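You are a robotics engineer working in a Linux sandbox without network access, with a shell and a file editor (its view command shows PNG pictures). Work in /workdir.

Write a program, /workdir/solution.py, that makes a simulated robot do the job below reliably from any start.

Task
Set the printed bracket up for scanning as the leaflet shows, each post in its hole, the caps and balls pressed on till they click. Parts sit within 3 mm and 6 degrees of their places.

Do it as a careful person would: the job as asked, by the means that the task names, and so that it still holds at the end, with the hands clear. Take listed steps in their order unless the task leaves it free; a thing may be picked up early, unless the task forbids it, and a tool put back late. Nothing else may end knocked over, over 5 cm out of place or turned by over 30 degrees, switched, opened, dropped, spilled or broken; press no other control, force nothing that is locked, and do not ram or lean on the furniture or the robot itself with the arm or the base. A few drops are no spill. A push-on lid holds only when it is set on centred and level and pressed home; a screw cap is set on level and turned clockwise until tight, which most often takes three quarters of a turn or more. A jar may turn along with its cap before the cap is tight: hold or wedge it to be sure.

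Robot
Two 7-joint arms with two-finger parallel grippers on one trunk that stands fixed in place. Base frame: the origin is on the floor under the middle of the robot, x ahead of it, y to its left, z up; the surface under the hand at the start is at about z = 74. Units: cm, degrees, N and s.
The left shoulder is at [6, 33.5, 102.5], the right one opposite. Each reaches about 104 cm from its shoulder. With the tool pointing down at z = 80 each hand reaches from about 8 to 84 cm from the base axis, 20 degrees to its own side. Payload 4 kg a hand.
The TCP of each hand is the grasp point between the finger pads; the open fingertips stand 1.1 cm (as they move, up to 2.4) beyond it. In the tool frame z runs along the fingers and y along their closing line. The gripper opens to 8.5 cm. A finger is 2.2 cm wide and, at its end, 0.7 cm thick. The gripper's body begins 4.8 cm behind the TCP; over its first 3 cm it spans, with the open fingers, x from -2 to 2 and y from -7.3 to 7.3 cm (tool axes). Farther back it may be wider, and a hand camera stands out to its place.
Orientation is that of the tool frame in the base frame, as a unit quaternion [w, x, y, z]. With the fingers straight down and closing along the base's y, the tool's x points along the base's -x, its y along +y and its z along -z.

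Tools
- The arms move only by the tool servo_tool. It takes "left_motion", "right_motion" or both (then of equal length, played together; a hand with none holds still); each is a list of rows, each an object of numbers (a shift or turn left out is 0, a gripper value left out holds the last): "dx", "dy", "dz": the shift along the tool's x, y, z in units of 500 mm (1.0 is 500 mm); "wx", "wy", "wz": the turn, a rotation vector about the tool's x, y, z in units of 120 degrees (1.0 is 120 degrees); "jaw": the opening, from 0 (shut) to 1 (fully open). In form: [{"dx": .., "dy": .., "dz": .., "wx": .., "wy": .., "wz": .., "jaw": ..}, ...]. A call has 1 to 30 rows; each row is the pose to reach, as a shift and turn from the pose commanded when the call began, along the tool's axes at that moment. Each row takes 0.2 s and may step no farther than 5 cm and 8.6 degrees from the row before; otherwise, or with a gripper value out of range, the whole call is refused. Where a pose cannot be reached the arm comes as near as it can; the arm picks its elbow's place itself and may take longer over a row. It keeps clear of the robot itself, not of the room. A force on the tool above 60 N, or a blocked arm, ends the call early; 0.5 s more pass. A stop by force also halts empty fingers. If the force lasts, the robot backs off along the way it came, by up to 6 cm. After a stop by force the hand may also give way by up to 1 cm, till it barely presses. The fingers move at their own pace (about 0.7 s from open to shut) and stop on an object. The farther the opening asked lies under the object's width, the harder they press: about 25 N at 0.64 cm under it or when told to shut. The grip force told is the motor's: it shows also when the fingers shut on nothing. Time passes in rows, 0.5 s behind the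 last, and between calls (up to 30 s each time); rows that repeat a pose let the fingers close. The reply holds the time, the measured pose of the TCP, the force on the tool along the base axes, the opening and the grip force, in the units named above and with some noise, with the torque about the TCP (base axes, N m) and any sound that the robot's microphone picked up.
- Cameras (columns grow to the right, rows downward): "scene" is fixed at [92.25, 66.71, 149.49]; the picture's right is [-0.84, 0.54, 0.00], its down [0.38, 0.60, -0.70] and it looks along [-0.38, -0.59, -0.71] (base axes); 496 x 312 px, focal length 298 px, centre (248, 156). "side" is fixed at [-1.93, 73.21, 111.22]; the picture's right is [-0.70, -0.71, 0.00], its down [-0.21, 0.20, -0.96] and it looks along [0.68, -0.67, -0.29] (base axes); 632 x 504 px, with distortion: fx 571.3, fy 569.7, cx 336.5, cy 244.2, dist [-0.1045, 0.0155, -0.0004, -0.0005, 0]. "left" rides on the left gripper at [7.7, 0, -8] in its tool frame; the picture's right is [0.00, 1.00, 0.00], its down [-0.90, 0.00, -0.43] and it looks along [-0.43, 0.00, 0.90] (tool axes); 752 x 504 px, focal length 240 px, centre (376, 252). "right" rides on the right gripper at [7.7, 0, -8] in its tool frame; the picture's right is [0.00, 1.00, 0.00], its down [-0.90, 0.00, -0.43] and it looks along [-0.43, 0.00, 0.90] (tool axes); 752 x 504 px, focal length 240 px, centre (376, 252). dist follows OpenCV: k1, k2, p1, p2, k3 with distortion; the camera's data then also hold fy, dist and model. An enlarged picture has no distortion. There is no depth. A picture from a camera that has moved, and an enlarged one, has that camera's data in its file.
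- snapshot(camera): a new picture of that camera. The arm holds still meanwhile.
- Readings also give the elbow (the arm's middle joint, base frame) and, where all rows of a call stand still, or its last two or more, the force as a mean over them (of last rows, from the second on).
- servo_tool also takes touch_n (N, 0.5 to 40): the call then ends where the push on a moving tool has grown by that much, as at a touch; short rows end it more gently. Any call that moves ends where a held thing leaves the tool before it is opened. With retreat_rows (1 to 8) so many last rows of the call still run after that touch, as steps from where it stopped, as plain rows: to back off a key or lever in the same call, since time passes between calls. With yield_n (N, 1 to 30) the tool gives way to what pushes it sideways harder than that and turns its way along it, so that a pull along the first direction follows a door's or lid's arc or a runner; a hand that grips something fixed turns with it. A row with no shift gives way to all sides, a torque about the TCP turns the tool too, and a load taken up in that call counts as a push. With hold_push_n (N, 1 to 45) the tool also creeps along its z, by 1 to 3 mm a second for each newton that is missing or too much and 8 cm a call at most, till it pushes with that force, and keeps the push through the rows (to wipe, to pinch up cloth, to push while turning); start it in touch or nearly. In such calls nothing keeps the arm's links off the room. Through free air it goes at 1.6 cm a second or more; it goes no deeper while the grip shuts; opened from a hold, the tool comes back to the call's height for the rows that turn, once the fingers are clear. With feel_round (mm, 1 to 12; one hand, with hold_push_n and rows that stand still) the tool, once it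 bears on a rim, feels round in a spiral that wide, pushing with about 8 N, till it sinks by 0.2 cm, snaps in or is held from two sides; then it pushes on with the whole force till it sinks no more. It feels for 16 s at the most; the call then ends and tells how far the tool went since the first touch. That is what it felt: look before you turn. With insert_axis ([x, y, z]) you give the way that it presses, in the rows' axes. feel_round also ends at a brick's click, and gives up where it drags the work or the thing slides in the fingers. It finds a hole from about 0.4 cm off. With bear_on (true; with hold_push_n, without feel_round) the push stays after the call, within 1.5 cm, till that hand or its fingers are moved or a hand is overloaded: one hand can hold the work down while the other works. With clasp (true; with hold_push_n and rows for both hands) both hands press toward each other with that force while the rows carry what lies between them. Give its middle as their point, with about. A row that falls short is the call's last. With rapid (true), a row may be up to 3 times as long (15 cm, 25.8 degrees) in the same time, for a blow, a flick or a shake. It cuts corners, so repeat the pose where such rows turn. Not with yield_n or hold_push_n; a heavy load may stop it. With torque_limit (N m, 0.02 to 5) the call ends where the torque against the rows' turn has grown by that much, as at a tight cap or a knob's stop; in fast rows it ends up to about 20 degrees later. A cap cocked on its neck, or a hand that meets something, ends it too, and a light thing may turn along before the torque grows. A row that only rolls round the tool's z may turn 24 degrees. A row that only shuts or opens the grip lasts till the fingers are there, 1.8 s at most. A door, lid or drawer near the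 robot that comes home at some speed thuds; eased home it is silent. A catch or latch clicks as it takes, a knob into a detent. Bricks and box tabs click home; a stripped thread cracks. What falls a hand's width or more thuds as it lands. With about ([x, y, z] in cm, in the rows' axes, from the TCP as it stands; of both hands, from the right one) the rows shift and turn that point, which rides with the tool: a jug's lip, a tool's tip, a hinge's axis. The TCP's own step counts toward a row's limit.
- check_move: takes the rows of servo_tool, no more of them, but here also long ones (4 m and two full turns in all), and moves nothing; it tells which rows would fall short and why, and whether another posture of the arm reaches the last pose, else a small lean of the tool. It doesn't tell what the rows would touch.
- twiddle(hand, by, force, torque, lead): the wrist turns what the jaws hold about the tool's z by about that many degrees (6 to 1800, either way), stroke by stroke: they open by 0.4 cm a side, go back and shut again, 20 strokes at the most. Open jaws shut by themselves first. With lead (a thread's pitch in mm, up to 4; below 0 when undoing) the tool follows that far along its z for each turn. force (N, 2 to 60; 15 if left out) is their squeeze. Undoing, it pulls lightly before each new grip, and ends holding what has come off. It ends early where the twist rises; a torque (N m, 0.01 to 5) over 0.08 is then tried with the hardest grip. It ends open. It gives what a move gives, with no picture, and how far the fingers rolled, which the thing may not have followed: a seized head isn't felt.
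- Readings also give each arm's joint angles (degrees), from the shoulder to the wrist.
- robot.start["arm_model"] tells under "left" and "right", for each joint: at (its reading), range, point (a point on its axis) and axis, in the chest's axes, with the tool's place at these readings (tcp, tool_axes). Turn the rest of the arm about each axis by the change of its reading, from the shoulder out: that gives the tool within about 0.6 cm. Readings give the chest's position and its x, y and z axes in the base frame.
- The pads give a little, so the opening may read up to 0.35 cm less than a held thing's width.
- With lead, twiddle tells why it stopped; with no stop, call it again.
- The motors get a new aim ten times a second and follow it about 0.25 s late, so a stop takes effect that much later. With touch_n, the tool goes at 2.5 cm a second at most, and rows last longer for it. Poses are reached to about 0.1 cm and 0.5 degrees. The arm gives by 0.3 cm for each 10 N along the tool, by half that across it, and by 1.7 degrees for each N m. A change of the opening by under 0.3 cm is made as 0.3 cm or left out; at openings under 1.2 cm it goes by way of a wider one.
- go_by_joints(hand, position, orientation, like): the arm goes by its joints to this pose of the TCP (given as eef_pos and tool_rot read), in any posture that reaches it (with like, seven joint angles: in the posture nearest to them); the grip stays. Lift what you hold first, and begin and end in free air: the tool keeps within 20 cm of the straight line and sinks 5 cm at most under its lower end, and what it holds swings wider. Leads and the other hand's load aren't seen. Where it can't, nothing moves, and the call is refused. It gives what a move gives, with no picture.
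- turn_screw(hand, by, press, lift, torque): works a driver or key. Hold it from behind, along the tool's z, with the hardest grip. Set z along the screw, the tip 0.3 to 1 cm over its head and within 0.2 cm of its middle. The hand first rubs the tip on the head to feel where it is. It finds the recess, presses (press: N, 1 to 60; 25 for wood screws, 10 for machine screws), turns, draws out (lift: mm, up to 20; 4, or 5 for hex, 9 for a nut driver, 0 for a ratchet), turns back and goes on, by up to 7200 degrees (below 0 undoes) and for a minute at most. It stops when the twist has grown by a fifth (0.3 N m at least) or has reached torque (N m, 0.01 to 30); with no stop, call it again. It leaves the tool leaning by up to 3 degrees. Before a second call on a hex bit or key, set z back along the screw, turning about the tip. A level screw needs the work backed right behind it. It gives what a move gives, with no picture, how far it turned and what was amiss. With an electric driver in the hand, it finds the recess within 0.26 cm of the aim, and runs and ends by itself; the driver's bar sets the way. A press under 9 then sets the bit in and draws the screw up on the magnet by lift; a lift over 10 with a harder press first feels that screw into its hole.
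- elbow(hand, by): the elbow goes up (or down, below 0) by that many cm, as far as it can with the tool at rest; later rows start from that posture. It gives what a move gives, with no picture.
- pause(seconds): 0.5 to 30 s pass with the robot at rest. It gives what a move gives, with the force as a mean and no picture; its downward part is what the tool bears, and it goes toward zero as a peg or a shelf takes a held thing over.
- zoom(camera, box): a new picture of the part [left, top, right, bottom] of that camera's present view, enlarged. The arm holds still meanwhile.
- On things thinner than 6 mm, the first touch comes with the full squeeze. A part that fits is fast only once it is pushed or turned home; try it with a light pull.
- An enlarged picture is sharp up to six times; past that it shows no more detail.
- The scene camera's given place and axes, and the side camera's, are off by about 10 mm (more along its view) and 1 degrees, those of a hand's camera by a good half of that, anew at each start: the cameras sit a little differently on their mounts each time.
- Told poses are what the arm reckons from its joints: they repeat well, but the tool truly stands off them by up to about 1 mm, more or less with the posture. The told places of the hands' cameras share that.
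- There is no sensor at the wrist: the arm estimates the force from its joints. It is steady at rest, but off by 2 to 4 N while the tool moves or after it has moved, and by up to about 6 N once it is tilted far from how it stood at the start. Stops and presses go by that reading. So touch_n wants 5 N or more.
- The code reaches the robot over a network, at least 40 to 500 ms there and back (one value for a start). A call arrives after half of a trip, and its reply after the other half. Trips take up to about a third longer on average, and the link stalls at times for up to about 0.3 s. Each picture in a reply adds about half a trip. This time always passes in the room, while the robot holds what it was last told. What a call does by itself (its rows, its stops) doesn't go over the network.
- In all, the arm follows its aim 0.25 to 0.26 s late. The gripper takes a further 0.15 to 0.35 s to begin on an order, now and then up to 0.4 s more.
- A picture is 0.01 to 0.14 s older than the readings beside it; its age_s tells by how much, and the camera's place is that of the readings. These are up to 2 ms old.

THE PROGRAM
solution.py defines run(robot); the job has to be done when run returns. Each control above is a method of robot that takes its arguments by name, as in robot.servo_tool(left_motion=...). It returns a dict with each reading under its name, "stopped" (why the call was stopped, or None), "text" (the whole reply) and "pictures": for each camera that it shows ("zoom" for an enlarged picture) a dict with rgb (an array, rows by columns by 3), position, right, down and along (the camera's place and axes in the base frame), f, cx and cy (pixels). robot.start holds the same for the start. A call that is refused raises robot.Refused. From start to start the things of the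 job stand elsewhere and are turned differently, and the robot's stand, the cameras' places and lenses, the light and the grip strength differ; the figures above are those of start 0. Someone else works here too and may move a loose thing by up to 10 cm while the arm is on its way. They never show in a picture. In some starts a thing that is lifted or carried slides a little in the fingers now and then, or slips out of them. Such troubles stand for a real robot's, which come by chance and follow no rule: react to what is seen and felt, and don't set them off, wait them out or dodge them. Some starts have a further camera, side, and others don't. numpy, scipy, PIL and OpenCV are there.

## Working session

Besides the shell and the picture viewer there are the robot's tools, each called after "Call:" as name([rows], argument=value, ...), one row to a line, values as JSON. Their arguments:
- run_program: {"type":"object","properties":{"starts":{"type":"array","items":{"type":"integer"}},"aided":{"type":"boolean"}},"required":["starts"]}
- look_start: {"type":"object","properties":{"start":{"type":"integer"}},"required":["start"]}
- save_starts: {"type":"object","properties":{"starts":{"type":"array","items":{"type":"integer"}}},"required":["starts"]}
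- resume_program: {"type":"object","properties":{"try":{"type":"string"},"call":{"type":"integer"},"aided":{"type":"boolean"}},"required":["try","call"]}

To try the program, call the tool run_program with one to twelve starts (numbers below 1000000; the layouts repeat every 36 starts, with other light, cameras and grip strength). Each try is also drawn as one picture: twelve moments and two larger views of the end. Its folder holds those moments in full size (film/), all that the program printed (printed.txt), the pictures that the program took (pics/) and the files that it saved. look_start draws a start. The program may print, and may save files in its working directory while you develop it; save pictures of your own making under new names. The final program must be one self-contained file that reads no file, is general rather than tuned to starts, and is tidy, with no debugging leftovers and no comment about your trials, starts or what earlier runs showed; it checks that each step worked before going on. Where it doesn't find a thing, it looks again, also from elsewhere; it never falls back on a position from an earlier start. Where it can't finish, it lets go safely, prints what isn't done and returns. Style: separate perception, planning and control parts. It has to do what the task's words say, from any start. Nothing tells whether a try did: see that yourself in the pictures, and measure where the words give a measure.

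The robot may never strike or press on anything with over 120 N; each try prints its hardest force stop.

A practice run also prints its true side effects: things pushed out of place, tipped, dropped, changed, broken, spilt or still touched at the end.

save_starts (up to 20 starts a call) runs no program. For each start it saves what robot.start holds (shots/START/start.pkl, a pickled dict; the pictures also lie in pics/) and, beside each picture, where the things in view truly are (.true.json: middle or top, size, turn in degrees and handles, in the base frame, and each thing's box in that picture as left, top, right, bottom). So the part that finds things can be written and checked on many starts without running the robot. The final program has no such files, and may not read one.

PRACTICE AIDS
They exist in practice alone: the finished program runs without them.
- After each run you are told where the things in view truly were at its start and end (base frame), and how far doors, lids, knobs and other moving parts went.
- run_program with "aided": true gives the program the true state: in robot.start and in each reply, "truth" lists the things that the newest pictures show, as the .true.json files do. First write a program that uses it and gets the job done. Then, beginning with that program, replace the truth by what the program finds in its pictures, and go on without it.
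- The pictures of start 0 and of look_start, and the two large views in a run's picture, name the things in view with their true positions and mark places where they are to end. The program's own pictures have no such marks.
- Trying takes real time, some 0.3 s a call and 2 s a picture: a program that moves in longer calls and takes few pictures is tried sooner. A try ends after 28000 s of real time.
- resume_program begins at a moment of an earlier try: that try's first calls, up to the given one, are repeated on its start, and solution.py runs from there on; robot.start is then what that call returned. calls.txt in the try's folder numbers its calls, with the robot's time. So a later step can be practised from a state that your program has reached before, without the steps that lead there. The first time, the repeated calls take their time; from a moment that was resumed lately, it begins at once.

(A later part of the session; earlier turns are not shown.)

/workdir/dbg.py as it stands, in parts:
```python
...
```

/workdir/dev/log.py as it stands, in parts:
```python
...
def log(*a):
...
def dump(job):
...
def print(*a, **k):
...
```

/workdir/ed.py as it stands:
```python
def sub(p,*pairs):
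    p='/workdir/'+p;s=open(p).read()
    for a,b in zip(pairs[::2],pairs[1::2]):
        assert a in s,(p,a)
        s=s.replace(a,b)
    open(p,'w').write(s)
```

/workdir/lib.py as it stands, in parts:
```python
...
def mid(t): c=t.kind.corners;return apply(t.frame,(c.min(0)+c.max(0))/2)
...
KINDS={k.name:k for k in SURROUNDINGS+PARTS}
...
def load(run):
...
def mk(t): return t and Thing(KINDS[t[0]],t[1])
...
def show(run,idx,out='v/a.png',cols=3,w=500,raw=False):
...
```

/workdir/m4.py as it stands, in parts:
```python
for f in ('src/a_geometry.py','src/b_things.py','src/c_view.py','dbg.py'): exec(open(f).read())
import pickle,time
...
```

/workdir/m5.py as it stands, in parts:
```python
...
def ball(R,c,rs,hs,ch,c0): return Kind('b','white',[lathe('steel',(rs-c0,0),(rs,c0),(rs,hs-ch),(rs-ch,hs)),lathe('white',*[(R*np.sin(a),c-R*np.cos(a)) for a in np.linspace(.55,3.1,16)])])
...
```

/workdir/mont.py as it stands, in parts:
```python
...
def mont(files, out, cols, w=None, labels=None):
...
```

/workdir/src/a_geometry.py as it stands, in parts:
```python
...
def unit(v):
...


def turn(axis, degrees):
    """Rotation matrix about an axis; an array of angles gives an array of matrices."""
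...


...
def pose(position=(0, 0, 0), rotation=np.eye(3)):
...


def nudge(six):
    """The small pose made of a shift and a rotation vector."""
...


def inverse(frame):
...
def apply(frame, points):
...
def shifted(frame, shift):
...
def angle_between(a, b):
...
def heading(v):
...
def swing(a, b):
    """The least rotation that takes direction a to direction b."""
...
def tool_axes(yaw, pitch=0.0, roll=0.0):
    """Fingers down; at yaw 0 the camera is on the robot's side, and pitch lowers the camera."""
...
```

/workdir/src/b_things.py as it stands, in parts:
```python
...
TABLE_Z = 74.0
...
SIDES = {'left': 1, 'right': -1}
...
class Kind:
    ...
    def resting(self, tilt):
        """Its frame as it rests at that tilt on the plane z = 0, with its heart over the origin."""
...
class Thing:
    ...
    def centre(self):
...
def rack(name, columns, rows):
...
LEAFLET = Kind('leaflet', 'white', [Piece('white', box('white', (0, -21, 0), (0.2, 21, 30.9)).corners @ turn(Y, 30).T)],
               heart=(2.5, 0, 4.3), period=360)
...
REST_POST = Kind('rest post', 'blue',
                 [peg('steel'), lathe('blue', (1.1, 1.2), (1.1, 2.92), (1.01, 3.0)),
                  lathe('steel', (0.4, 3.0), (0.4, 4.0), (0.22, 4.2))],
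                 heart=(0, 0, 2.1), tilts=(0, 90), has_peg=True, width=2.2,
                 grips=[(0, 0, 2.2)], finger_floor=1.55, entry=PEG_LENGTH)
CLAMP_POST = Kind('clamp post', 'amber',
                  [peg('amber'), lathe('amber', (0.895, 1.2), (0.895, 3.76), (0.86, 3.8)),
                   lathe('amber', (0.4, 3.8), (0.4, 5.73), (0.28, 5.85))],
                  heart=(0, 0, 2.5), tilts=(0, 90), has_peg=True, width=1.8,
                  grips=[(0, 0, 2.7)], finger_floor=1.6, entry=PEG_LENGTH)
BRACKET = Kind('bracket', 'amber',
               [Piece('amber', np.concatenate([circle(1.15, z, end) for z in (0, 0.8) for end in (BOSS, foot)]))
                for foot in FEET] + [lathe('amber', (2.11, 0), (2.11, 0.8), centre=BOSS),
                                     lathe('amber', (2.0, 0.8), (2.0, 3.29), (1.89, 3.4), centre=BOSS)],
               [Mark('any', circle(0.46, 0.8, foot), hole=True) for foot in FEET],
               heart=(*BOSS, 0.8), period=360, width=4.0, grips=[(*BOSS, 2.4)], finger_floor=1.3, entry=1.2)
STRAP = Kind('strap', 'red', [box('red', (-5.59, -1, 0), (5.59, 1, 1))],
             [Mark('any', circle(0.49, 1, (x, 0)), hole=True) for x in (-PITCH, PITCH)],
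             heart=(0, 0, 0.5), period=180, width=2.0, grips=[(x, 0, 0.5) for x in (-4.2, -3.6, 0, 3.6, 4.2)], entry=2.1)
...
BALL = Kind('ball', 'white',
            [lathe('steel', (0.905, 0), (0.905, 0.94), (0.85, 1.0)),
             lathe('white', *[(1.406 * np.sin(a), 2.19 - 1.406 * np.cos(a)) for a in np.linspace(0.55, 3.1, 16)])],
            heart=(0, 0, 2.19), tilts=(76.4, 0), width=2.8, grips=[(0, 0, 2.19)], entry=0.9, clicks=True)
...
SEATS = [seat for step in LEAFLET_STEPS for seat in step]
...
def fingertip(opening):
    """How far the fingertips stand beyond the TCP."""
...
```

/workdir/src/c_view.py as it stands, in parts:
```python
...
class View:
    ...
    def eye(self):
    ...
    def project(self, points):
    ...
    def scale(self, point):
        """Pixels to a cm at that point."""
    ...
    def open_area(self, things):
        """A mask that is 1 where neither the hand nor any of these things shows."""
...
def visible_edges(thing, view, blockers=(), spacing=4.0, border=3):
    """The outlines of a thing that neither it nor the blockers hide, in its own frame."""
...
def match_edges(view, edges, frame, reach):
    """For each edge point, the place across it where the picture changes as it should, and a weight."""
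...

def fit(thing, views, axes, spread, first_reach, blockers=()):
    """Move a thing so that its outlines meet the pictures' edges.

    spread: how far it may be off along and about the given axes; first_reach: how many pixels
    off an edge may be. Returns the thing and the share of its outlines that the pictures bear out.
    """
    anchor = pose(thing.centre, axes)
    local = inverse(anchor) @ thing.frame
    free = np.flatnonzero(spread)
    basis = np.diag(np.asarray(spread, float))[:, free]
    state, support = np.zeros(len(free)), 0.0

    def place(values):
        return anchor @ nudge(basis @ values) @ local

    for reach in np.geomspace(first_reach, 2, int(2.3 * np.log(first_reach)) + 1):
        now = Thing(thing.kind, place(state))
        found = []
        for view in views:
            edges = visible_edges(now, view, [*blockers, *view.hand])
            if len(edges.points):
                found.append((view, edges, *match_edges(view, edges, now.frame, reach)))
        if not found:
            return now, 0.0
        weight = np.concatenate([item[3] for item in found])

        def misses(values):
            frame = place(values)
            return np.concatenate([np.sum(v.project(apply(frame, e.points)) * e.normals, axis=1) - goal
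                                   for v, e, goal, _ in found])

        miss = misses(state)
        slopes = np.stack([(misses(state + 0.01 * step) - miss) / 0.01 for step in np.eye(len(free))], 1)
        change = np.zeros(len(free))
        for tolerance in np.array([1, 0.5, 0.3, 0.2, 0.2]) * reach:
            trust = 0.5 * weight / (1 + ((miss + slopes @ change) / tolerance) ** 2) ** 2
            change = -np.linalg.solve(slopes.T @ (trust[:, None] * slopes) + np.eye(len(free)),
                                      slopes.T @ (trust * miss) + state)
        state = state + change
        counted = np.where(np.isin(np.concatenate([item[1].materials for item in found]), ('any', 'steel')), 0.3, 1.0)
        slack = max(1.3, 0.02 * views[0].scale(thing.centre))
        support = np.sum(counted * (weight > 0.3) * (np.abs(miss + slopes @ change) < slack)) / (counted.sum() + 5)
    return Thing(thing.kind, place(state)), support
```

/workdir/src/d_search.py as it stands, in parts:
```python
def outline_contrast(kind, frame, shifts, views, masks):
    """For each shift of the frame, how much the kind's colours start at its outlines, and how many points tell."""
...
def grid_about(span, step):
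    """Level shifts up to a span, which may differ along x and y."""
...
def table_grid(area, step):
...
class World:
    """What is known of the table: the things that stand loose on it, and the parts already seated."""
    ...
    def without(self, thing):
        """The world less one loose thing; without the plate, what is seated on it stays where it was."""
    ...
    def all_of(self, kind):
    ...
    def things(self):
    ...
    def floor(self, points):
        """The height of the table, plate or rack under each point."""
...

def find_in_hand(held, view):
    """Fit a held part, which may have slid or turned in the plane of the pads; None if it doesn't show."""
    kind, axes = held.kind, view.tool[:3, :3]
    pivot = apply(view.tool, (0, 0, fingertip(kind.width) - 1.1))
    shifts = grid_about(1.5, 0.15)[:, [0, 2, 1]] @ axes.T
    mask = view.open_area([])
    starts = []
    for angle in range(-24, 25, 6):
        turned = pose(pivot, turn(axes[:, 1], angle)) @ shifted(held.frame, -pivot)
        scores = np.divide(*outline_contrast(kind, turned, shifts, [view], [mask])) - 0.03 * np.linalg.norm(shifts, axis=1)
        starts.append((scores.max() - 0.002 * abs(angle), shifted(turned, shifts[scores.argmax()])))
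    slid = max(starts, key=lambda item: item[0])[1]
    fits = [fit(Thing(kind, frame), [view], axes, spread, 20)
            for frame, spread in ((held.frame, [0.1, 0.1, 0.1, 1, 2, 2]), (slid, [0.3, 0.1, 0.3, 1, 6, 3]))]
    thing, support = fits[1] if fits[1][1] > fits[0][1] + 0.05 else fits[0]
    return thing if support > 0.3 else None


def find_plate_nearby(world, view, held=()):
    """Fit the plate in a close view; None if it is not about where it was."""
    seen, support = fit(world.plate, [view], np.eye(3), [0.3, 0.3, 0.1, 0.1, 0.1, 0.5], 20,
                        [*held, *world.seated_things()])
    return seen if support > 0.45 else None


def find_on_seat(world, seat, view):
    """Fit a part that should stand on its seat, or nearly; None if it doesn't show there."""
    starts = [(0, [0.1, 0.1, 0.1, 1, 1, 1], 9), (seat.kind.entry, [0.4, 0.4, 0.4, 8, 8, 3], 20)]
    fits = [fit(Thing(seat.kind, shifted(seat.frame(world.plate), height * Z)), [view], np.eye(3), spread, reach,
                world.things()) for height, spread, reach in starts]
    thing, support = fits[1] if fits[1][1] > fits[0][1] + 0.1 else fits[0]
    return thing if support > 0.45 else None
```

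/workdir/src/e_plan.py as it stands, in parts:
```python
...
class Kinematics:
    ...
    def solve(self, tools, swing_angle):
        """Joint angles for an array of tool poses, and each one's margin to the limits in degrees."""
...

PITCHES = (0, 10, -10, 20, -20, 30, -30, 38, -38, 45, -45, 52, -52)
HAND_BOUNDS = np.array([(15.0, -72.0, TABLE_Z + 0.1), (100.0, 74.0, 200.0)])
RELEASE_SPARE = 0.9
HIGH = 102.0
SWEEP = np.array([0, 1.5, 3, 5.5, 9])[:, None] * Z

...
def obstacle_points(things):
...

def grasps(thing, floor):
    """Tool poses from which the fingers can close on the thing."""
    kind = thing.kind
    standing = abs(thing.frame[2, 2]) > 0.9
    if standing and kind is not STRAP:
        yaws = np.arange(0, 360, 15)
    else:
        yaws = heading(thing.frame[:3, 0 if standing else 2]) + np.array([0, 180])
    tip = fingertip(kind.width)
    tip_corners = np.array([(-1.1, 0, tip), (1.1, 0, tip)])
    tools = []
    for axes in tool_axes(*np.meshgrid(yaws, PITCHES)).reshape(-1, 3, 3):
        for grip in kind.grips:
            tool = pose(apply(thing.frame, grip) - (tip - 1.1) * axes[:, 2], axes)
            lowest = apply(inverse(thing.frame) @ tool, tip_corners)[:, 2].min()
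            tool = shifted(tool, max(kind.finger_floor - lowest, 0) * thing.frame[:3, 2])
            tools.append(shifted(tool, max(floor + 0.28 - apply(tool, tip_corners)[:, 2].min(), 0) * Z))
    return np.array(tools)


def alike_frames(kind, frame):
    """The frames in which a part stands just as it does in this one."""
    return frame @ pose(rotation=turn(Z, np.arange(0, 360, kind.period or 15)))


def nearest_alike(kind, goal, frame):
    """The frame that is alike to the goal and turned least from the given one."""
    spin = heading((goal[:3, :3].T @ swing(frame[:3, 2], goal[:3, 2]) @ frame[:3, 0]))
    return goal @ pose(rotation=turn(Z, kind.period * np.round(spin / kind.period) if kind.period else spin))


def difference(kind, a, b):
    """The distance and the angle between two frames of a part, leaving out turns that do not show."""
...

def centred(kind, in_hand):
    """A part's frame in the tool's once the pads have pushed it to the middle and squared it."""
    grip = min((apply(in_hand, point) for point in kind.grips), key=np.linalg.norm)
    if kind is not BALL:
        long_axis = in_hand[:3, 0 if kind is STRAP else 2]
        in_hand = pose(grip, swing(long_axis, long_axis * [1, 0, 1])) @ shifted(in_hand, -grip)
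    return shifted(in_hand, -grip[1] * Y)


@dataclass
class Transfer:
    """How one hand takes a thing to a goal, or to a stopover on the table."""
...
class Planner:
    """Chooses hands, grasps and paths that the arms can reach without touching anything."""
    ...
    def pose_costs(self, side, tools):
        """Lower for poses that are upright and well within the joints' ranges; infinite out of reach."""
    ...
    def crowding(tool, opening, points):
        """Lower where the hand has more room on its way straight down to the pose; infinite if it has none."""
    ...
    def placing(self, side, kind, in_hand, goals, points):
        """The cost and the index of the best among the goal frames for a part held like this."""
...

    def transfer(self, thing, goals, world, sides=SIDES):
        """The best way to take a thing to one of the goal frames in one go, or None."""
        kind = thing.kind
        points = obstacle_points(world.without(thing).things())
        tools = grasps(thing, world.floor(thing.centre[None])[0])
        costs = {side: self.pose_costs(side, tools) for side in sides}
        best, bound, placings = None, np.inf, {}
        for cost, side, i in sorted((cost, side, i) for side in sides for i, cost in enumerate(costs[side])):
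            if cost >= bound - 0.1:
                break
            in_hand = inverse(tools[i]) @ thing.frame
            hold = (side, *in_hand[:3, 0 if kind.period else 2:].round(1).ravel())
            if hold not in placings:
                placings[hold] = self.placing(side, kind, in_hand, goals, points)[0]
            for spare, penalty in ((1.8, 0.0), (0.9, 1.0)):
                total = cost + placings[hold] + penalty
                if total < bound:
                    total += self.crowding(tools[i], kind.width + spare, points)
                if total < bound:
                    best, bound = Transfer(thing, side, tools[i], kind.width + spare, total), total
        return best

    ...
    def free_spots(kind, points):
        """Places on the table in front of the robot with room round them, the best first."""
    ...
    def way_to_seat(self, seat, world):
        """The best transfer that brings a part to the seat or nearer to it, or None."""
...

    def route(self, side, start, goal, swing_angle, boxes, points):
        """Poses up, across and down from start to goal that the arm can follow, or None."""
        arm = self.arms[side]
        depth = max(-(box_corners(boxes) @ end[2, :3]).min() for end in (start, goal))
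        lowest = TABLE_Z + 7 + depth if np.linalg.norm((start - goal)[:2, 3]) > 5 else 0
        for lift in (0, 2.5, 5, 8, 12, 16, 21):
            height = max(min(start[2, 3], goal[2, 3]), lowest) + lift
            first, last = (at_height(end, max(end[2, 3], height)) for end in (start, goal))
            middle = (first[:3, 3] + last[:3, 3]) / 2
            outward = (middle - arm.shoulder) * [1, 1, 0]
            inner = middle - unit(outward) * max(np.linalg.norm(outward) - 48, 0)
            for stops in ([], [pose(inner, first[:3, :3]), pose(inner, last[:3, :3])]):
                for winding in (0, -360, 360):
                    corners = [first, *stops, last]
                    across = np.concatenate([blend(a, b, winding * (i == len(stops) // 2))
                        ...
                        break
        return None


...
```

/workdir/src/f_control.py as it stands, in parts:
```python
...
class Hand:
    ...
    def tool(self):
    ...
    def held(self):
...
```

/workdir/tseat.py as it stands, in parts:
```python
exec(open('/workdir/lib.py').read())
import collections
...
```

```bash
cd /workdir && python - <<'E'
from ed import sub
s=open('src/c_view.py').read()
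a=s.index('def fit(thing')
s=s[:a]+'''def fit(thing, views, axes, spread, first_reach, blockers=()):
    """Move a thing so that its outlines meet the pictures' edges.

    spread: how far it may be off along and about the given axes; first_reach: how many pixels
    off an edge may be. Returns the thing and the share of its outlines that the pictures bear out.
    The last unknown lets all outlines swell, so that blur or a slightly other size is not taken for depth.
    """
    anchor = pose(thing.centre, axes)
    local = inverse(anchor) @ thing.frame
    basis = np.diag(np.asarray(spread, float))[:, np.flatnonzero(spread)]
    state, support = np.zeros(basis.shape[1] + 1), 0.0
    slack = max(1.3, 0.02 * views[0].scale(thing.centre))

    def place(values):
        return anchor @ nudge(basis @ values[:-1]) @ local

    for reach in np.geomspace(first_reach, 2, int(2.3 * np.log(first_reach)) + 1):
        now = Thing(thing.kind, place(state))
        found = []
        for view in views:
            edges = visible_edges(now, view, [*blockers, *view.hand])
            if len(edges.points):
                found.append((view, edges, *match_edges(view, edges, now.frame, reach + abs(state[-1]) * slack)))
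        if not found:
            return now, 0.0
        weight = np.concatenate([item[3] for item in found])

        def misses(values):
            frame = place(values)
            return np.concatenate([np.sum(v.project(apply(frame, e.points)) * e.normals, axis=1) - goal
                                   for v, e, goal, _ in found]) + 0.5 * slack * values[-1]

        miss, ones = misses(state), np.eye(len(state))
        slopes = np.stack([(misses(state + 0.01 * step) - miss) / 0.01 for step in ones], 1)
        change = np.zeros(len(state))
        for tolerance in np.array([1, 0.5, 0.3, 0.2, 0.2]) * reach:
            trust = 0.5 * weight / (1 + ((miss + slopes @ change) / tolerance) ** 2) ** 2
            change = -np.linalg.solve(slopes.T @ (trust[:, None] * slopes) + ones, slopes.T @ (trust * miss) + state)
        state = state + change
        counted = np.where(np.isin(np.concatenate([item[1].materials for item in found]), ('any', 'steel')), 0.3, 1.0)
        support = np.sum(counted * (weight > 0.3) * (np.abs(miss + slopes @ change) < slack)) / (counted.sum() + 5)
    return Thing(thing.kind, place(state)), support
'''
open('src/c_view.py','w').write(s)
s=open('src/d_search.py').read()
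a=s.index('def find_in_hand');b=s.index('def find_plate_nearby')
s=s[:a]+'''def find_in_hand(held, view):
    """Fit a held part, which may have slid, mostly down, or turned in the plane of the pads; None if it doesn't show."""
    kind, closing = held.kind, view.tool[:3, 1]
    level = unit(np.cross(closing, Z))
    axes = np.stack([level, closing, np.cross(level, closing)], 1)
    pivot = apply(view.tool, (0, 0, fingertip(kind.width) - 1.1))
    slides = grid_about((0.6, 1.5), 0.15)[:, [0, 2, 1]]
    mask = view.open_area([])
    starts = []
    for angle in range(-24, 25, 6):
        turned = pose(pivot, turn(closing, angle)) @ shifted(held.frame, -pivot)
        scores = np.divide(*outline_contrast(kind, turned, slides @ axes.T, [view], [mask]))
        scores -= np.linalg.norm(slides * [0.2, 0, 0.04], axis=1) + 0.003 * abs(angle)
        starts.append((scores.max(), shifted(turned, axes @ slides[scores.argmax()])))
    slid = max(starts, key=lambda item: item[0])[1]
    fits = [fit(Thing(kind, frame), [view], axes, spread, 20)
            for frame, spread in ((held.frame, [0.06, 0.1, 0.1, 1, 2, 2]), (slid, [0.1, 0.1, 0.3, 1, 5, 3]))]
    thing, support = fits[1] if fits[1][1] > fits[0][1] + 0.08 else fits[0]
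    return thing if support > 0.3 else None


'''+s[b:]
open('src/d_search.py','w').write(s)
E
cat > thand.py <<'E'
exec(open('/workdir/lib.py').read())
import collections
R=collections.defaultdict(list);S=[];oldfit=fit
def fit(*a,**k):
    x=oldfit(*a,**k);S.append(x[1]);return x
rng=np.random.default_rng(1)
for r in sys.argv[1:]:
    d,vs=load(r);last=-9
    for e in d['events']:
        if e[0]!='hand' or not e[3]: continue
        first=e[1]>last+2;last=e[1]
        if not first: continue
        v=vs[e[1]];t=mk(e[2]);a=find_in_hand(t,v)
        if not a: R[t.kind.name].append('NONE');continue
        s=max(S[-2:]);d0=np.linalg.norm((a.frame-t.frame)[:2,3])
        y=v.tool[:3,1];piv=apply(v.tool,(0,0,1.2))
        p=Thing(t.kind,shifted(pose(piv,turn(y,rng.uniform(-8,8)))@shifted(a.frame,-piv),Z*rng.uniform(.2,.8)+np.cross(y,Z)*rng.normal(0,.08)))
        b=find_in_hand(p,v)
        R[t.kind.name].append(f"{s:.2f}:{d0:.2f}>".replace('0.','.')+(f"{np.linalg.norm((b.frame-a.frame)[:2,3]):.2f},{difference(t.kind,a.frame,b.frame)[1]:.0f}".replace('0.','.') if b else 'NONE'))
        v._maps.clear();[v.__dict__.pop(k,None) for k in ('smooth','tints')]
for k in R: print(k,*R[k])
E
python thand.py 011_start{0,1,2} 010_start0 > /tmp/a.txt & python thand.py 011_start{3,4,5}; wait; cat /tmp/a.txt
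```

```text
rest post .67:.03>.01,0 .73:.05>.00,0 .75:.04>.01,0 .83:.07>.13,1 .78:.07>.00,0 .70:.08>.12,1 .81:.01>.04,1 .81:.01>.11,2 .87:.02>.13,1 .82:.01>.06,0
clamp post .91:.04>.08,1 .83:.05>.08,2 .86:.08>.05,0 .80:.10>.05,0 .93:.03>.04,1 .95:.00>.10,1
bracket .96:.04>.01,0 .90:.11>.00,0 .94:.02>.00,0
strap .89:.04>.03,0 .92:.05>.01,0 .84:.00>.15,0
cap .84:.03>.04,2 .89:.07>.01,11 .79:.07>.06,8 .79:.12>.23,6 .87:.03>.02,5 .88:.02>.13,3
target drum .86:.03>.01,0 .89:.08>.01,0 .89:.02>.03,0
short stem .80:.05>.07,1 .64:.10>.05,1 .71:.02>.10,1
long stem .69:.09>.12,3 .59:.05>.01,0 .51:.10>.17,2 .61:.05>.60,5 .71:.01>.05,1 .82:.01>.25,2
ball .81:.06>.24,6 .79:.14>.18,4 .79:.15>.28,7 .80:.06>.10,2 .78:.01>NONE .81:.01>NONE .69:.02>.04,0
rest post .84:.05>.02,0 .83:.02>.02,0 .85:.05>.01,0 .85:.03>.12,0 .84:.02>.02,0 .77:.06>.97,13 .82:.03>.02,0 .82:.04>.03,1 .77:.06>.10,2 .88:.01>.05,1 .80:.01>.03,0 .92:.02>.03,0
clamp post .92:.05>.07,1 .93:.02>.02,0 .91:.01>.10,1 .92:.05>.00,0 .90:.04>.12,1 .88:.01>.04,0 .94:.02>.08,1 .93:.05>.02,0
bracket .94:.06>.00,0 .94:.06>.02,0 .95:.02>.02,1 .96:.03>.01,0
strap .90:.01>.00,0 .91:.04>.00,0 .90:.01>.01,1 .91:.02>.01,1
cap .82:.05>.02,2 .88:.05>.04,1 .89:.02>.04,5 .87:.02>.07,3 .86:.05>.01,4 .81:.04>.04,3 .83:.02>.09,1 .92:.01>.08,6
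target drum .94:.03>.01,0 .86:.05>.03,0 .90:.02>.01,0 .88:.02>.01,0 .90:.01>.01,0 .89:.03>.04,0 .95:.06>.04,0
short stem .72:.01>.05,1 .70:.01>.02,0 .70:.04>.15,7
long stem .85:.00>.20,6 .73:.01>.11,1 .82:.03>.01,0 .74:.03>.07,1 .79:.08>.35,3
ball .76:.01>.01,0 .80:.02>.19,3 .91:.47>.10,0 .77:.00>.08,4
```

```bash
cd /workdir && python - <<'E'
from ed import sub
sub('src/d_search.py',
'''    fits = [fit(Thing(kind, frame), [view], axes, spread, 20)
            for frame, spread in ((held.frame, [0.06, 0.1, 0.1, 1, 2, 2]), (slid, [0.1, 0.1, 0.3, 1, 5, 3]))]
    thing, support = fits[1] if fits[1][1] > fits[0][1] + 0.08 else fits[0]
    return thing if support > 0.3 else None
''','''    fits = [fit(held, [view], axes, [0.06, 0.1, 0.1, 1, 2, 2], 20)]
    fits += [fit(Thing(kind, frame), [view], axes, [0.1, 0.1, 0.3, 1, 5, 3], 20)
             for frame in (slid, shifted(held.frame, -0.4 * Z), shifted(held.frame, -0.8 * Z))]
    return first_unless_bettered(fits, 0.35)
''',
'''    thing, support = fits[1] if fits[1][1] > fits[0][1] + 0.1 else fits[0]
    return thing if support > 0.45 else None
''','''    return first_unless_bettered(fits, 0.45)
''',
'''def find_in_hand(''','''def first_unless_bettered(fits, least):
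    """The thing of the first fit, or of another that is clearly better borne out; None below the least support."""
    thing, support = max(fits, key=lambda item: item[1] + 0.1 * (item is fits[0]))
    return thing if support > least else None


def find_in_hand(''')
E
cat tplan.py; cat truth.py; python - <<'E'
import pickle
w=pickle.load(open('/workdir/worlds.pkl','rb'));print(type(w),len(w));print([(a[0],a[1][:3,3].round(1)) for a in (w[0] if not isinstance(w,dict) else list(w.values())[0])])
E
```

```text
exec(open('lib.py').read())
KINDS={k.name:k for k in SURROUNDINGS+PARTS}
W=pickle.load(open('worlds.pkl','rb'))
for s in map(int,sys.argv[1:]):
    st,l=W[s];w=World([Thing(KINDS[n],f) for n,f in l]);P=Planner(st);out=[];t0=time.time()
    for seat in SEATS:
        goals=alike_frames(seat.kind,seat.frame(w.plate));ws=[(P.transfer(t,goals,w),t) for t in w.all_of(seat.kind)]
        if not ws: out.append('-');continue
        ok=[x for x in ws if x[0]]
        if ok:
            way,t=min(ok,key=lambda x:x[0].cost);out.append(f"{way.side[0]}{way.cost:.1f}/{angle_between(way.grasp[:3,2],-Z):.0f}")
        else:
            t=ws[0][1];r=P.staging(t,goals,w);out.append(f"[{seat.kind.name} {t.centre[:2].round()} {'STAGE %s%.1f'%(r[1].side[0],r[1].cost) if r else 'FAIL'}]")
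        w.loose.remove(t);w.seated.append(seat)
    print(s,round(time.time()-t0),' '.join(out),flush=True)
import json,glob,pickle,numpy as np
def truth(s):
    return json.load(open(f'shots/{s}/pics/000_right.true.json'))['things']
def alltruth(s):
    out=[]
    for f in sorted(glob.glob(f'shots/{s}/pics/*.true.json')):
        for t in json.load(open(f))['things']:
            if not any(t['name']==o['name'] and t['centre']==o['centre'] for o in out): out.append(t)
    return out
if __name__=='__main__':
  for s in range(36):
    T=alltruth(s)
    d=pickle.load(open(f'shots/{s}/start.pkl','rb'))
    print(s,len(T),'chest',d['chest position'],'L',d['left_eef_pos'],'R',d['right_eef_pos'], list(d['pictures']))
    if s<8:
      print('   ','; '.join(f"{t['name']} {t['centre']} {t['yaw']:.0f}/{t['tilt']}" for t in T))
<class 'dict'> 36Traceback (most recent call last):
  File "<stdin>", line 2, in <module>
KeyError: 0
```

```bash
cd /workdir && python - <<'E'
import pickle,collections
w=pickle.load(open('/workdir/worlds.pkl','rb'))
for s in range(36):
    st,l=w[s];c=collections.Counter(n for n,f in l)
    print(s,len(l),[(k,c[k]) for k,n in (('hole plate',1),('leaflet',1),('wide rack',1),('long rack',1),('ball',3),('rest post',3),('cap',2),('long stem',2),('clamp post',2)) if c[k]!=n],[ (n,f[:2,3].round().tolist(),round(float(__import__('numpy').degrees(__import__('numpy').arctan2(-f[1,2],-f[0,2]))))) for n,f in l if abs(f[2,2])<.9 and n!='ball'], 'plate',[f[:2,3].round().tolist() for n,f in l if n=='hole plate'])
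E
grep -l worlds.pkl *.py
```

```text
0 19 [('ball', 2)] [] plate [[63.0, -1.0]]
1 19 [('ball', 2)] [] plate [[66.0, -7.0]]
2 19 [('ball', 2)] [] plate [[41.0, 10.0]]
3 19 [('ball', 2)] [] plate [[53.0, -9.0]]
4 19 [('ball', 2)] [] plate [[73.0, 3.0]]
5 19 [('ball', 2)] [] plate [[52.0, 2.0]]
6 19 [('ball', 2)] [] plate [[62.0, 2.0]]
7 19 [('ball', 2)] [] plate [[68.0, -9.0]]
8 19 [('ball', 2)] [('rest post', [68.0, 23.0], 82)] plate [[71.0, -7.0]]
9 19 [('ball', 2)] [] plate [[69.0, -8.0]]
10 19 [('ball', 2)] [] plate [[62.0, 6.0]]
11 19 [('ball', 2)] [] plate [[55.0, -0.0]]
12 19 [('ball', 2)] [] plate [[68.0, -3.0]]
13 19 [('ball', 2)] [] plate [[52.0, -11.0]]
14 19 [('ball', 2)] [] plate [[66.0, -10.0]]
15 19 [('ball', 2)] [] plate [[64.0, 5.0]]
16 19 [('ball', 2)] [] plate [[47.0, 4.0]]
17 19 [('ball', 2)] [('rest post', [63.0, 26.0], -108)] plate [[67.0, -0.0]]
18 19 [('ball', 2)] [] plate [[68.0, 8.0]]
19 19 [('ball', 2)] [] plate [[42.0, 6.0]]
20 19 [('ball', 2)] [('rest post', [58.0, 23.0], -19)] plate [[69.0, 9.0]]
21 19 [('ball', 2)] [] plate [[63.0, -1.0]]
22 19 [('ball', 2)] [] plate [[59.0, -8.0]]
23 19 [('ball', 2)] [] plate [[45.0, -1.0]]
24 19 [('ball', 2)] [] plate [[66.0, -15.0]]
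25 19 [('ball', 2)] [] plate [[62.0, -10.0]]
26 19 [('ball', 2)] [] plate [[70.0, 8.0]]
27 19 [('ball', 2)] [] plate [[62.0, 0.0]]
28 19 [('ball', 2)] [] plate [[66.0, 0.0]]
29 19 [('ball', 2)] [('clamp post', [58.0, 28.0], -11)] plate [[53.0, -9.0]]
30 19 [('ball', 2)] [] plate [[66.0, 0.0]]
31 19 [('ball', 2)] [] plate [[65.0, -4.0]]
32 19 [('ball', 2)] [] plate [[58.0, 2.0]]
33 19 [('ball', 2)] [] plate [[63.0, -12.0]]
34 19 [('ball', 2)] [] plate [[62.0, 10.0]]
35 19 [('ball', 2)] [] plate [[62.0, 0.0]]
tplan.py
```

```bash
cd /workdir && cat > /tmp/x.py <<'E'
exec(open('/workdir/lib.py').read())
ims=[]
for s in (8,17,20,29):
    T=json.load(open(f'shots/{s}/pics/000_left.true.json'))['things']
    t=[t for t in T if 'post' in t['name'] and t['tilt']>30][0];print(t)
    b=t['box'];c=((b[0]+b[2])//2,(b[1]+b[3])//2)
    ims.append(Image.open(f'shots/{s}/pics/000_left.png').crop((c[0]-80,c[1]-70,c[0]+80,c[1]+70)).resize((400,350),Image.BICUBIC))
mont(ims,'v/a.png',4)
E
python /tmp/x.py
```

```text
{'name': 'rest post', 'centre': [67.7, 20.6, 75.1], 'size': [2.2, 2.2, 4.2], 'yaw': 82.0, 'tilt': 90, 'foot_top_z': [73.6, 76.6], 'box': [360, 281, 373, 302]}
{'name': 'rest post', 'centre': [63.8, 28.0, 75.1], 'size': [2.2, 2.2, 4.2], 'yaw': -108.0, 'tilt': 90, 'foot_top_z': [73.8, 76.4], 'box': [380, 262, 394, 282]}
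{'name': 'rest post', 'centre': [56.4, 24.1, 75.1], 'size': [2.2, 2.2, 4.2], 'yaw': -19.0, 'tilt': 90, 'foot_top_z': [73.5, 76.7], 'box': [310, 261, 331, 273]}
{'name': 'clamp post', 'centre': [54.7, 28.2, 74.9], 'size': [1.8, 1.8, 5.9], 'yaw': -11.0, 'tilt': 90, 'foot_top_z': [73.8, 75.9], 'box': [422, 252, 455, 264]}
```

View /workdir/v/a.png

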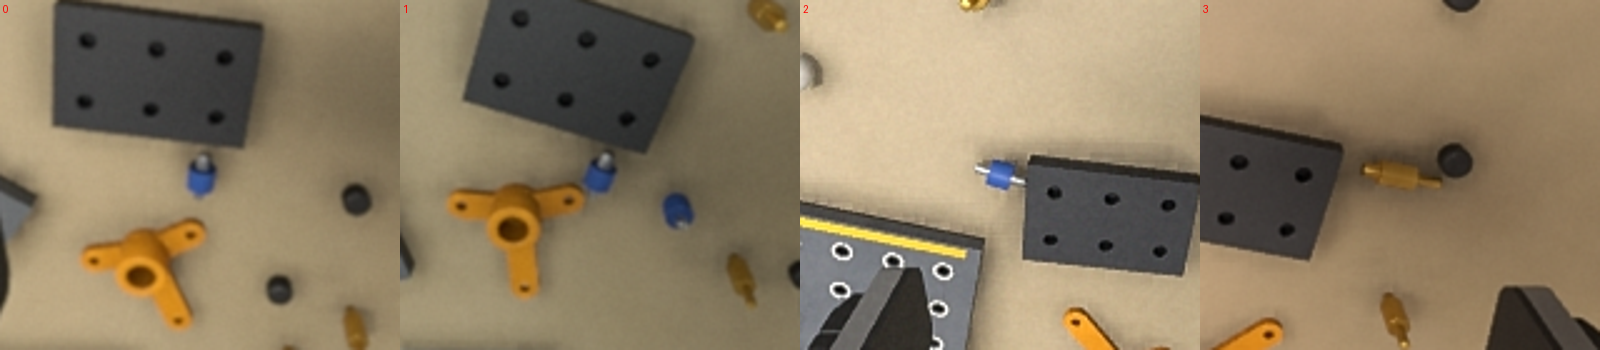

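```bash
cd /workdir && python - <<'E'
from ed import sub
sub('src/e_plan.py',
'''            tools.append(shifted(tool, max(floor + 0.28 - apply(tool, tip_corners)[:, 2].min(), 0) * Z))
    return np.array(tools)
''','''            tools.append(shifted(tool, max(floor + 0.28 - apply(tool, tip_corners)[:, 2].min(), 0) * Z))
    return np.array([tool for tool in tools if kind is not BALL or shows_collar(tool, thing)])


def shows_collar(tool, ball):
    """Whether the hand's camera sees past the ball to its collar."""
    return angle_between(apply(tool, CAMERA) - ball.centre, ball.frame[:3, 2]) > 40
''',
"PITCHES = (0, 10, -10, 20, -20, 30, -30, 38, -38, 45, -45, 52, -52)\n","PITCHES = (0, 10, -10, 20, -20, 30, -30, 38, -38, 45, -45, 52, -52)\nCAMERA = (7.7, 0, -8)\n")
E
cat > tplan.py <<'E'
exec(open('lib.py').read())
W=pickle.load(open('worlds.pkl','rb'))
for s in map(int,sys.argv[1:]):
    st,l=W[s];w=World([Thing(KINDS[n],f) for n,f in l]);P=Planner(st);out=[];t0=time.time()
    for seat in SEATS:
        if not w.all_of(seat.kind): out.append('-');continue
        for leg in range(3):
            t1=time.time();way=P.way_to_seat(seat,w)
            if not way:
                t=w.all_of(seat.kind)[0];out.append(f"[FAIL {seat.kind.name} {t.centre[:2].round()} {time.time()-t1:.0f}s]");break
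            t=way.thing
            if way.stopover is None:
                if way.cost>2: out.append(f"{seat.kind.name.replace(' ','')[:5]}:{way.side[0]}{way.cost:.1f}/{angle_between(way.grasp[:3,2],-Z):.0f}")
                break
            c,i=P.placing(way.side,t.kind,inverse(way.grasp)@t.frame,way.stopover,obstacle_points(w.without(t).things()))
            out.append(f"[STAGE {seat.kind.name} {t.centre[:2].round()} {way.side[0]}{way.cost:.1f}/{angle_between(way.grasp[:3,2],-Z):.0f} {time.time()-t1:.0f}s]");t.frame=way.stopover[i]
        w.loose.remove(t);w.seated.append(seat)
    print(s,f'{time.time()-t0:.0f}s',' '.join(out),flush=True)
E
export OMP_NUM_THREADS=1 OPENBLAS_NUM_THREADS=1; (timeout 560 python tplan.py $(seq 0 17) > /tmp/a.txt & timeout 560 python tplan.py $(seq 18 35) > /tmp/b.txt; wait; cat /tmp/a.txt /tmp/b.txt)
```

```text
0 3s restp:l2.7/30 ball:r3.9/38 ball:r7.4/10 -
1 3s ball:r3.8/30 ball:l4.4/20 -
2 3s ball:r3.8/38 ball:l5.4/38 -
3 8s ball:r3.9/30 [STAGE ball [80. -5.] r1.1/20 6s] ball:r3.6/38 -
4 5s short:l3.0/20 ball:l5.5/38 ball:r6.5/10 -
5 2s ball:r3.5/38 ball:r4.2/30 -
6 2s ball:r4.7/20 ball:r7.6/0 -
7 29s clamp:l2.7/30 [FAIL strap [ 83. -24.] 26s] ball:r3.9/38 ball:r4.8/30 -
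8 56s [FAIL rest post [68. 21.] 51s] brack:l5.2/38 ball:r5.0/45 ball:r4.8/20 -
9 4s ball:r3.6/45 ball:r3.9/38 -
10 3s ball:r4.4/20 ball:r4.8/38 -
11 2s ball:r4.2/38 ball:r9.4/10 -
12 3s ball:r3.4/38 ball:r4.9/38 -
13 3s restp:l2.6/30 strap:r2.5/10 ball:r3.8/30 ball:r4.0/38 -
14 3s cap:l2.3/30 ball:r3.4/38 ball:r3.8/38 -
15 2s ball:l3.8/38 ball:l11.9/20 -
16 3s ball:r4.0/38 ball:r4.1/45 -
17 4s restp:l7.4/45 ball:r3.4/38 ball:r4.0/38 -
18 3s longs:r2.3/30 ball:r3.4/38 ball:r10.4/10 -
19 3s ball:r3.8/45 ball:r4.0/38 -
20 52s [FAIL rest post [56. 24.] 48s] ball:l3.4/38 ball:r3.9/38 -
21 30s ball:r9.6/10 [FAIL ball [76. 10.] 28s] -
22 3s ball:r3.6/30 ball:r5.7/20 -
23 2s ball:r3.9/30 ball:r7.8/0 -
24 3s restp:l2.0/30 cap:r2.5/20 targe:r2.3/30 ball:r3.4/38 ball:r9.1/10 -
25 2s ball:r3.8/30 ball:r3.8/38 -
26 3s longs:r2.7/30 ball:r4.3/20 ball:r7.3/0 -
27 2s ball:r4.3/30 ball:r12.0/20 -
28 2s ball:r4.0/38 ball:r5.4/10 -
29 15s [STAGE clamp post [55. 28.] l3.6/10 6s] clamp:r5.1/38 [STAGE ball [ 72. -10.] r0.5/10 6s] ball:r4.3/38 ball:r10.1/10 -
30 2s ball:l3.4/38 ball:l12.7/20 -
31 2s ball:l3.4/38 ball:r9.2/10 -
32 2s ball:l3.9/30 ball:l6.6/20 -
33 2s ball:r4.1/30 ball:r4.5/20 -
34 3s strap:r3.1/30 ball:r4.3/30 ball:l4.7/30 -
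35 2s ball:r9.5/10 ball:r8.3/0 -
```

```bash
cd /workdir && cat > /tmp/x.py <<'E'
exec(open('/workdir/lib.py').read())
W=pickle.load(open('worlds.pkl','rb'))
for s in (8,20,7):
    st,l=W[s];w=World([Thing(KINDS[n],f) for n,f in l]);P=Planner(st)
    if s==7:
        t=w.all_of(STRAP)[0];seat=SEATS[6];w.seated=SEATS[:6];w.loose=[x for x in w.loose if x.kind not in (REST_POST,CLAMP_POST,BRACKET)]
        print('leaflet',w.all_of(LEAFLET)[0].frame[:3,3],heading(w.all_of(LEAFLET)[0].frame[:3,0]),'strap',t.centre,heading(t.frame[:3,0]))
    else:
        t=[x for x in w.all_of(REST_POST) if x.tilt>30][0];w.loose=[x for x in w.loose if x.kind is not REST_POST or x is t];w.seated=SEATS[:2];seat=SEATS[2]
    goals=alike_frames(t.kind,seat.frame(w.plate));o=w.without(t);pts=obstacle_points(o.things())
    tools=grasps(t,TABLE_Z)
    print(s,'grasps',[(side[0],round(float(angle_between(g[:3,2],-Z))),round(float(c),1),round(float(P.crowding(g,t.kind.width+.9,pts)),1)) for side in SIDES for g,c in zip(tools,P.pose_costs(side,tools)) if c<np.inf][:40])
    spot=P.free_spots(t.kind,pts)[0];print(spot)
    for tilt in t.kind.tilts[:2]:
        frames=pose(spot,turn(Z,np.arange(0,360,30 if tilt or t.kind.period else 360)))@t.kind.resting(tilt)
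        t0=time.time();print(tilt,[(lambda x:x and (x.side[0],round(float(x.cost),1)))(P.transfer(Thing(t.kind,f),goals,o)) for f in frames],time.time()-t0)
E
python /tmp/x.py
```

```text
8 grasps [('l', 0, 0.5, inf), ('l', 0, 0.1, inf), ('l', 10, 0.6, inf), ('l', 10, 0.3, inf), ('l', 10, 0.6, inf), ('l', 10, 0.2, inf), ('l', 20, 0.9, inf), ('l', 20, 0.6, inf), ('l', 20, 1.0, inf), ('l', 20, 0.5, inf), ('l', 30, 1.4, inf), ('l', 30, 1.2, inf), ('l', 30, 1.6, inf), ('l', 30, 1.1, inf), ('l', 38, 2.0, inf), ('l', 38, 1.8, inf), ('l', 38, 2.2, inf), ('l', 38, 1.7, inf), ('l', 45, 2.7, inf), ('l', 45, 2.6, inf), ('l', 45, 3.0, inf), ('l', 45, 2.3, inf), ('l', 52, 3.5, inf), ('l', 52, 3.7, inf), ('l', 52, 4.1, inf), ('l', 52, 3.1, inf), ('r', 30, 2.0, inf), ('r', 30, 1.7, inf), ('r', 38, 2.6, inf), ('r', 38, 2.2, inf), ('r', 45, 3.2, inf), ('r', 45, 2.8, inf), ('r', 52, 3.9, inf), ('r', 52, 3.5, inf)]
(np.float64(39.0), np.float64(0.0), 74.0)
0 [('r', 0.2)] 0.0941619873046875
90 [('l', 5.4), ('l', 4.9), ('l', 5.0), ('l', 5.6), ('r', 4.8), ('r', 5.8), ('l', 9.5), ('l', 5.3), ('l', 4.8), ('l', 5.3), ('r', 4.9), ('r', 5.6)] 5.580206632614136
20 grasps [('l', 0, 0.3, inf), ('l', 10, 0.4, inf), ('l', 10, 1.6, inf), ('l', 20, 0.7, inf), ('l', 30, 2.2, inf), ('l', 38, 3.4, inf), ('r', 30, 2.7, inf), ('r', 30, 3.1, inf), ('r', 38, 3.1, inf), ('r', 38, 3.4, inf), ('r', 45, 3.7, inf), ('r', 45, 4.0, inf), ('r', 52, 4.4, inf), ('r', 52, 4.8, inf)]
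(np.float64(36.0), np.float64(0.0), 74.0)
0 [('l', 0.5)] 0.11092233657836914
90 [('l', 5.3), ('l', 4.9), ('l', 5.1), ('r', 5.4), ('r', 4.9), None, None, None, ('l', 5.0), ('l', 5.8), ('r', 5.0), ('r', 5.0)] 5.66121506690979
leaflet [89.01 -4.38 74.1 ] -0.6330108520781234 strap [ 83.2 -23.9  74.5] -93.0
7 grasps []
(np.float64(45.0), np.float64(-9.0), 74.0)
0 [('r', 0.5), ('r', 0.9), ('r', 0.9), ('r', 0.8), ('r', 0.6), ('r', 0.4), ('r', 0.5), ('r', 0.9), ('r', 0.9), ('r', 0.8), ('r', 0.6), ('r', 0.4)] 4.329737901687622
```

```bash
cd /workdir && python - <<'E'
from ed import sub
s=open('src/e_plan.py').read()
a=s.index('def grasps(');b=s.index('def shows_collar')
s=s[:a]+'''def grasps(thing, floor):
    """Tool poses from which the fingers can close on the thing; a long thing may be taken with a lean about its length."""
    kind = thing.kind
    standing = abs(thing.frame[2, 2]) > 0.9
    length = thing.frame[:3, 0 if standing else 2]
    if standing and kind is not STRAP:
        yaws, leans = np.arange(0, 360, 15), [0]
    else:
        yaws, leans = heading(length) + np.array([0, 180]), [0, 11, -11] + [22, -22] * (not standing)
    tip, back = fingertip(kind.width), kind.width / 2 + 0.7
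    tips = np.array([(x, y, tip) for x in (-1.1, 1.1) for y in (-back, back)])
    tools = []
    for axes in tool_axes(*np.meshgrid(yaws, PITCHES)).reshape(-1, 3, 3):
        for grip in apply(thing.frame, kind.grips):
            tool = pose(grip - (tip - 1.1) * axes[:, 2], axes)
            lowest = apply(inverse(thing.frame) @ tool, tips * [1, 0, 1])[:, 2].min()
            tool = shifted(tool, max(kind.finger_floor - lowest, 0) * thing.frame[:3, 2])
            for lean in leans:
                leaning = pose(grip, turn(length, lean)) @ shifted(tool, -grip)
                away = Z if standing else turn(length, lean) @ Z
                tools.append(shifted(leaning, max(floor + 0.28 - apply(leaning, tips)[:, 2].min(), 0) * away / away[2]))
    return np.array([tool for tool in tools if kind is not BALL or shows_collar(tool, thing)])


'''+s[b:]
a=s.index('def centred(');b=s.index('@dataclass\nclass Transfer')
s=s[:a]+'''def centred(kind, in_hand):
    """A part's frame in the tool's once the pads have pushed it to the middle and squared it."""
    grip = min(apply(in_hand, kind.grips), key=np.linalg.norm)
    if kind is STRAP:
        in_hand = pose(grip, swing(in_hand[:3, 1], np.sign(in_hand[1, 1]) * Y)) @ shifted(in_hand, -grip)
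    elif kind is not BALL:
        in_hand = pose(grip, swing(in_hand[:3, 2], in_hand[:3, 2] * [1, 0, 1])) @ shifted(in_hand, -grip)
    return shifted(in_hand, -grip[1] * Y)


'''+s[b:]
a=s.index('    def transfer(');b=s.index('    def route(')
s=s[:a]+'''    def ways_to_grip(self, thing, world):
        """The (cost, side, tool pose) of every grasp of a thing that an arm reaches, the best first."""
        tools = grasps(thing, world.floor(thing.centre[None])[0])
        ways = [(cost + 7 * abs(tool[2, 1]), side, tool)
                for side in SIDES for tool, cost in zip(tools, self.pose_costs(side, tools)) if cost < np.inf]
        return sorted(ways, key=lambda way: way[0])

    def transfer(self, thing, goals, world):
        """The best way to take a thing to one of the goal frames in one go, or None."""
        kind = thing.kind
        points = obstacle_points(world.without(thing).things())
        best, bound, placings = None, np.inf, {}
        for cost, side, tool in self.ways_to_grip(thing, world):
            if cost >= bound - 0.1:
                break
            in_hand = centred(kind, inverse(tool) @ thing.frame)
            hold = (side, *in_hand[:3, 0 if kind.period else 2:].round(1).ravel())
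            if hold not in placings:
                placings[hold] = self.placing(side, kind, in_hand, goals, points)[0]
            for spare, penalty in ((1.8, 0.0), (0.9, 1.0)):
                total = cost + placings[hold] + penalty
                if total < bound:
                    total += self.crowding(tool, kind.width + spare, points)
                if total < bound:
                    best, bound = Transfer(thing, side, tool, kind.width + spare, total), total
        return best

    @staticmethod
    def free_spots(kind, world, count):
        """So many places on the table in front of the robot with room round them, the best first."""
        spots = table_grid([(38, -42), (67, 43)], 3).reshape(-1, 3)
        room = KDTree(obstacle_points(world.things())[:, :2]).query(spots[:, :2])[0] - kind.radius
        cost = np.maximum(9 - room, 0) ** 2 + np.abs(spots[:, 1]) + 0.5 * np.abs(spots[:, 0] - 50)
        chosen = []
        for i in np.argsort(cost):
            if room[i] > 1.5 and all(np.linalg.norm(spots[i] - spot) > 12 for spot in chosen):
                chosen.append(spots[i])
        return chosen[:count]

    def staging(self, thing, goals, world, onward_limit):
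        """A transfer to a stopover on the table from which the thing can go on at less than that cost, or None."""
        kind, others = thing.kind, world.without(thing)
        points = obstacle_points(others.things())
        if all(self.crowding(tool, kind.width + 0.9, points) == np.inf for *_, tool in self.ways_to_grip(thing, world)):
            return None
        for spot in self.free_spots(kind, others, 4):
            for tilt in sorted(kind.tilts[:2], key=lambda tilt: abs(tilt - thing.tilt)):
                frames = resting_frames(kind, tilt, spot)
                onward = np.array([way.cost if (way := self.transfer(Thing(kind, frame), goals, others)) else np.inf
                                   for frame in frames])
                good = frames[onward < min(onward.min() + 0.8, onward_limit)]
                way = self.transfer(thing, good, world) if len(good) else None
                if way:
                    way.stopover = good
                    return way
        return None

    def way_to_seat(self, seat, world):
        """The best transfer that brings a part to the seat, or to a stopover if that is much easier; else None."""
        goals = alike_frames(seat.kind, seat.frame(world.plate))
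        things = world.all_of(seat.kind)
        direct = min(filter(None, (self.transfer(thing, goals, world) for thing in things)),
                     key=lambda way: way.cost, default=None)
        if direct and direct.cost < AWKWARD:
            return direct
        limit = direct.cost - 1.5 if direct else np.inf
        return next(filter(None, (self.staging(thing, goals, world, limit) for thing in things)), direct)

'''+s[b:]
s=s.replace('''def nearest_alike(''','''def resting_frames(kind, tilt, spot):
    """Frames of a part that rests at that tilt on a spot, turned every way."""
    return pose(spot, turn(Z, np.arange(0, 360, 30))) @ kind.resting(tilt)


def nearest_alike(''').replace("RELEASE_SPARE = 0.9\n","RELEASE_SPARE = 0.9\nAWKWARD = 6.0   # the cost of a transfer above which a stopover is tried\n")
open('src/e_plan.py','w').write(s)
E
cat > /tmp/x.py <<'E'
exec(open('/workdir/lib.py').read())
W=pickle.load(open('worlds.pkl','rb'))
for s in (8,17,20,29):
    st,l=W[s];rack=[f for n,f in l if n=='wide rack'][0]
    for i,(n,f) in enumerate(l):
        if 'post' in n and abs(f[2,2])<.5:
            t=Thing(KINDS[n],f);c=mid(t)
            g=min((pose(c,turn(Z,a))@shifted(f,-c) for a in (90,-90)),key=lambda g:np.linalg.norm(g[:2,3]-rack[:2,3]));l[i]=(n,g);print(s,g[:3,3],g[:3,2])
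pickle.dump(W,open('worlds.pkl','wb'))
E
python /tmp/x.py; export OMP_NUM_THREADS=1 OPENBLAS_NUM_THREADS=1; (timeout 560 python tplan.py $(seq 0 17) > /tmp/a.txt & timeout 560 python tplan.py $(seq 18 35) > /tmp/b.txt; wait; cat /tmp/a.txt /tmp/b.txt | sed -E 's/ ball:[lr][34]\.[0-9]\/[0-9]+//g')
```

```text
8 [65.62 20.89 75.1 ] [ 0.99 -0.14  0.  ]
17 [61.8  28.65 75.1 ] [ 0.95 -0.31  0.  ]
20 [57.08 26.09 75.1 ] [-0.33 -0.95  0.  ]
29 [54.14 25.33 74.9 ] [0.19 0.98 0.  ]
0 17s restp:l2.7/30 [STAGE ball [ 49. -26.] r6.4/31 13s] -
1 5s -
2 5s ball:l5.4/38 -
3 57s ball:r11.6/15 -
4 6s short:l3.0/20 ball:l5.5/38 ball:r5.5/39 -
5 3s -
6 44s ball:r7.6/0 -
7 5s clamp:l2.7/30 strap:r2.3/15 -
8 81s [FAIL rest post [68. 21.] 74s] brack:l5.2/38 ball:r5.0/45 -
9 6s -
10 5s -
11 45s ball:r9.3/11 -
12 4s -
13 3s restp:l2.6/30 strap:r2.5/10 -
14 3s cap:l2.3/30 -
15 41s ball:r10.5/21 -
16 4s -
17 26s [STAGE rest post [64. 28.] l11.8/23 22s] -
18 44s longs:r2.3/30 ball:r10.3/15 -
19 4s -
20 32s [STAGE rest post [56. 24.] l9.0/39 24s] -
21 116s ball:l9.2/23 ball:r9.0/10 -
22 4s ball:r5.3/39 -
23 48s ball:r7.8/0 -
24 54s restp:l2.0/30 cap:r2.5/20 targe:r2.3/30 ball:r9.1/10 -
25 3s -
26 43s longs:r2.7/30 ball:r7.3/0 -
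27 49s ball:r9.2/11 -
28 4s ball:r5.4/10 -
```

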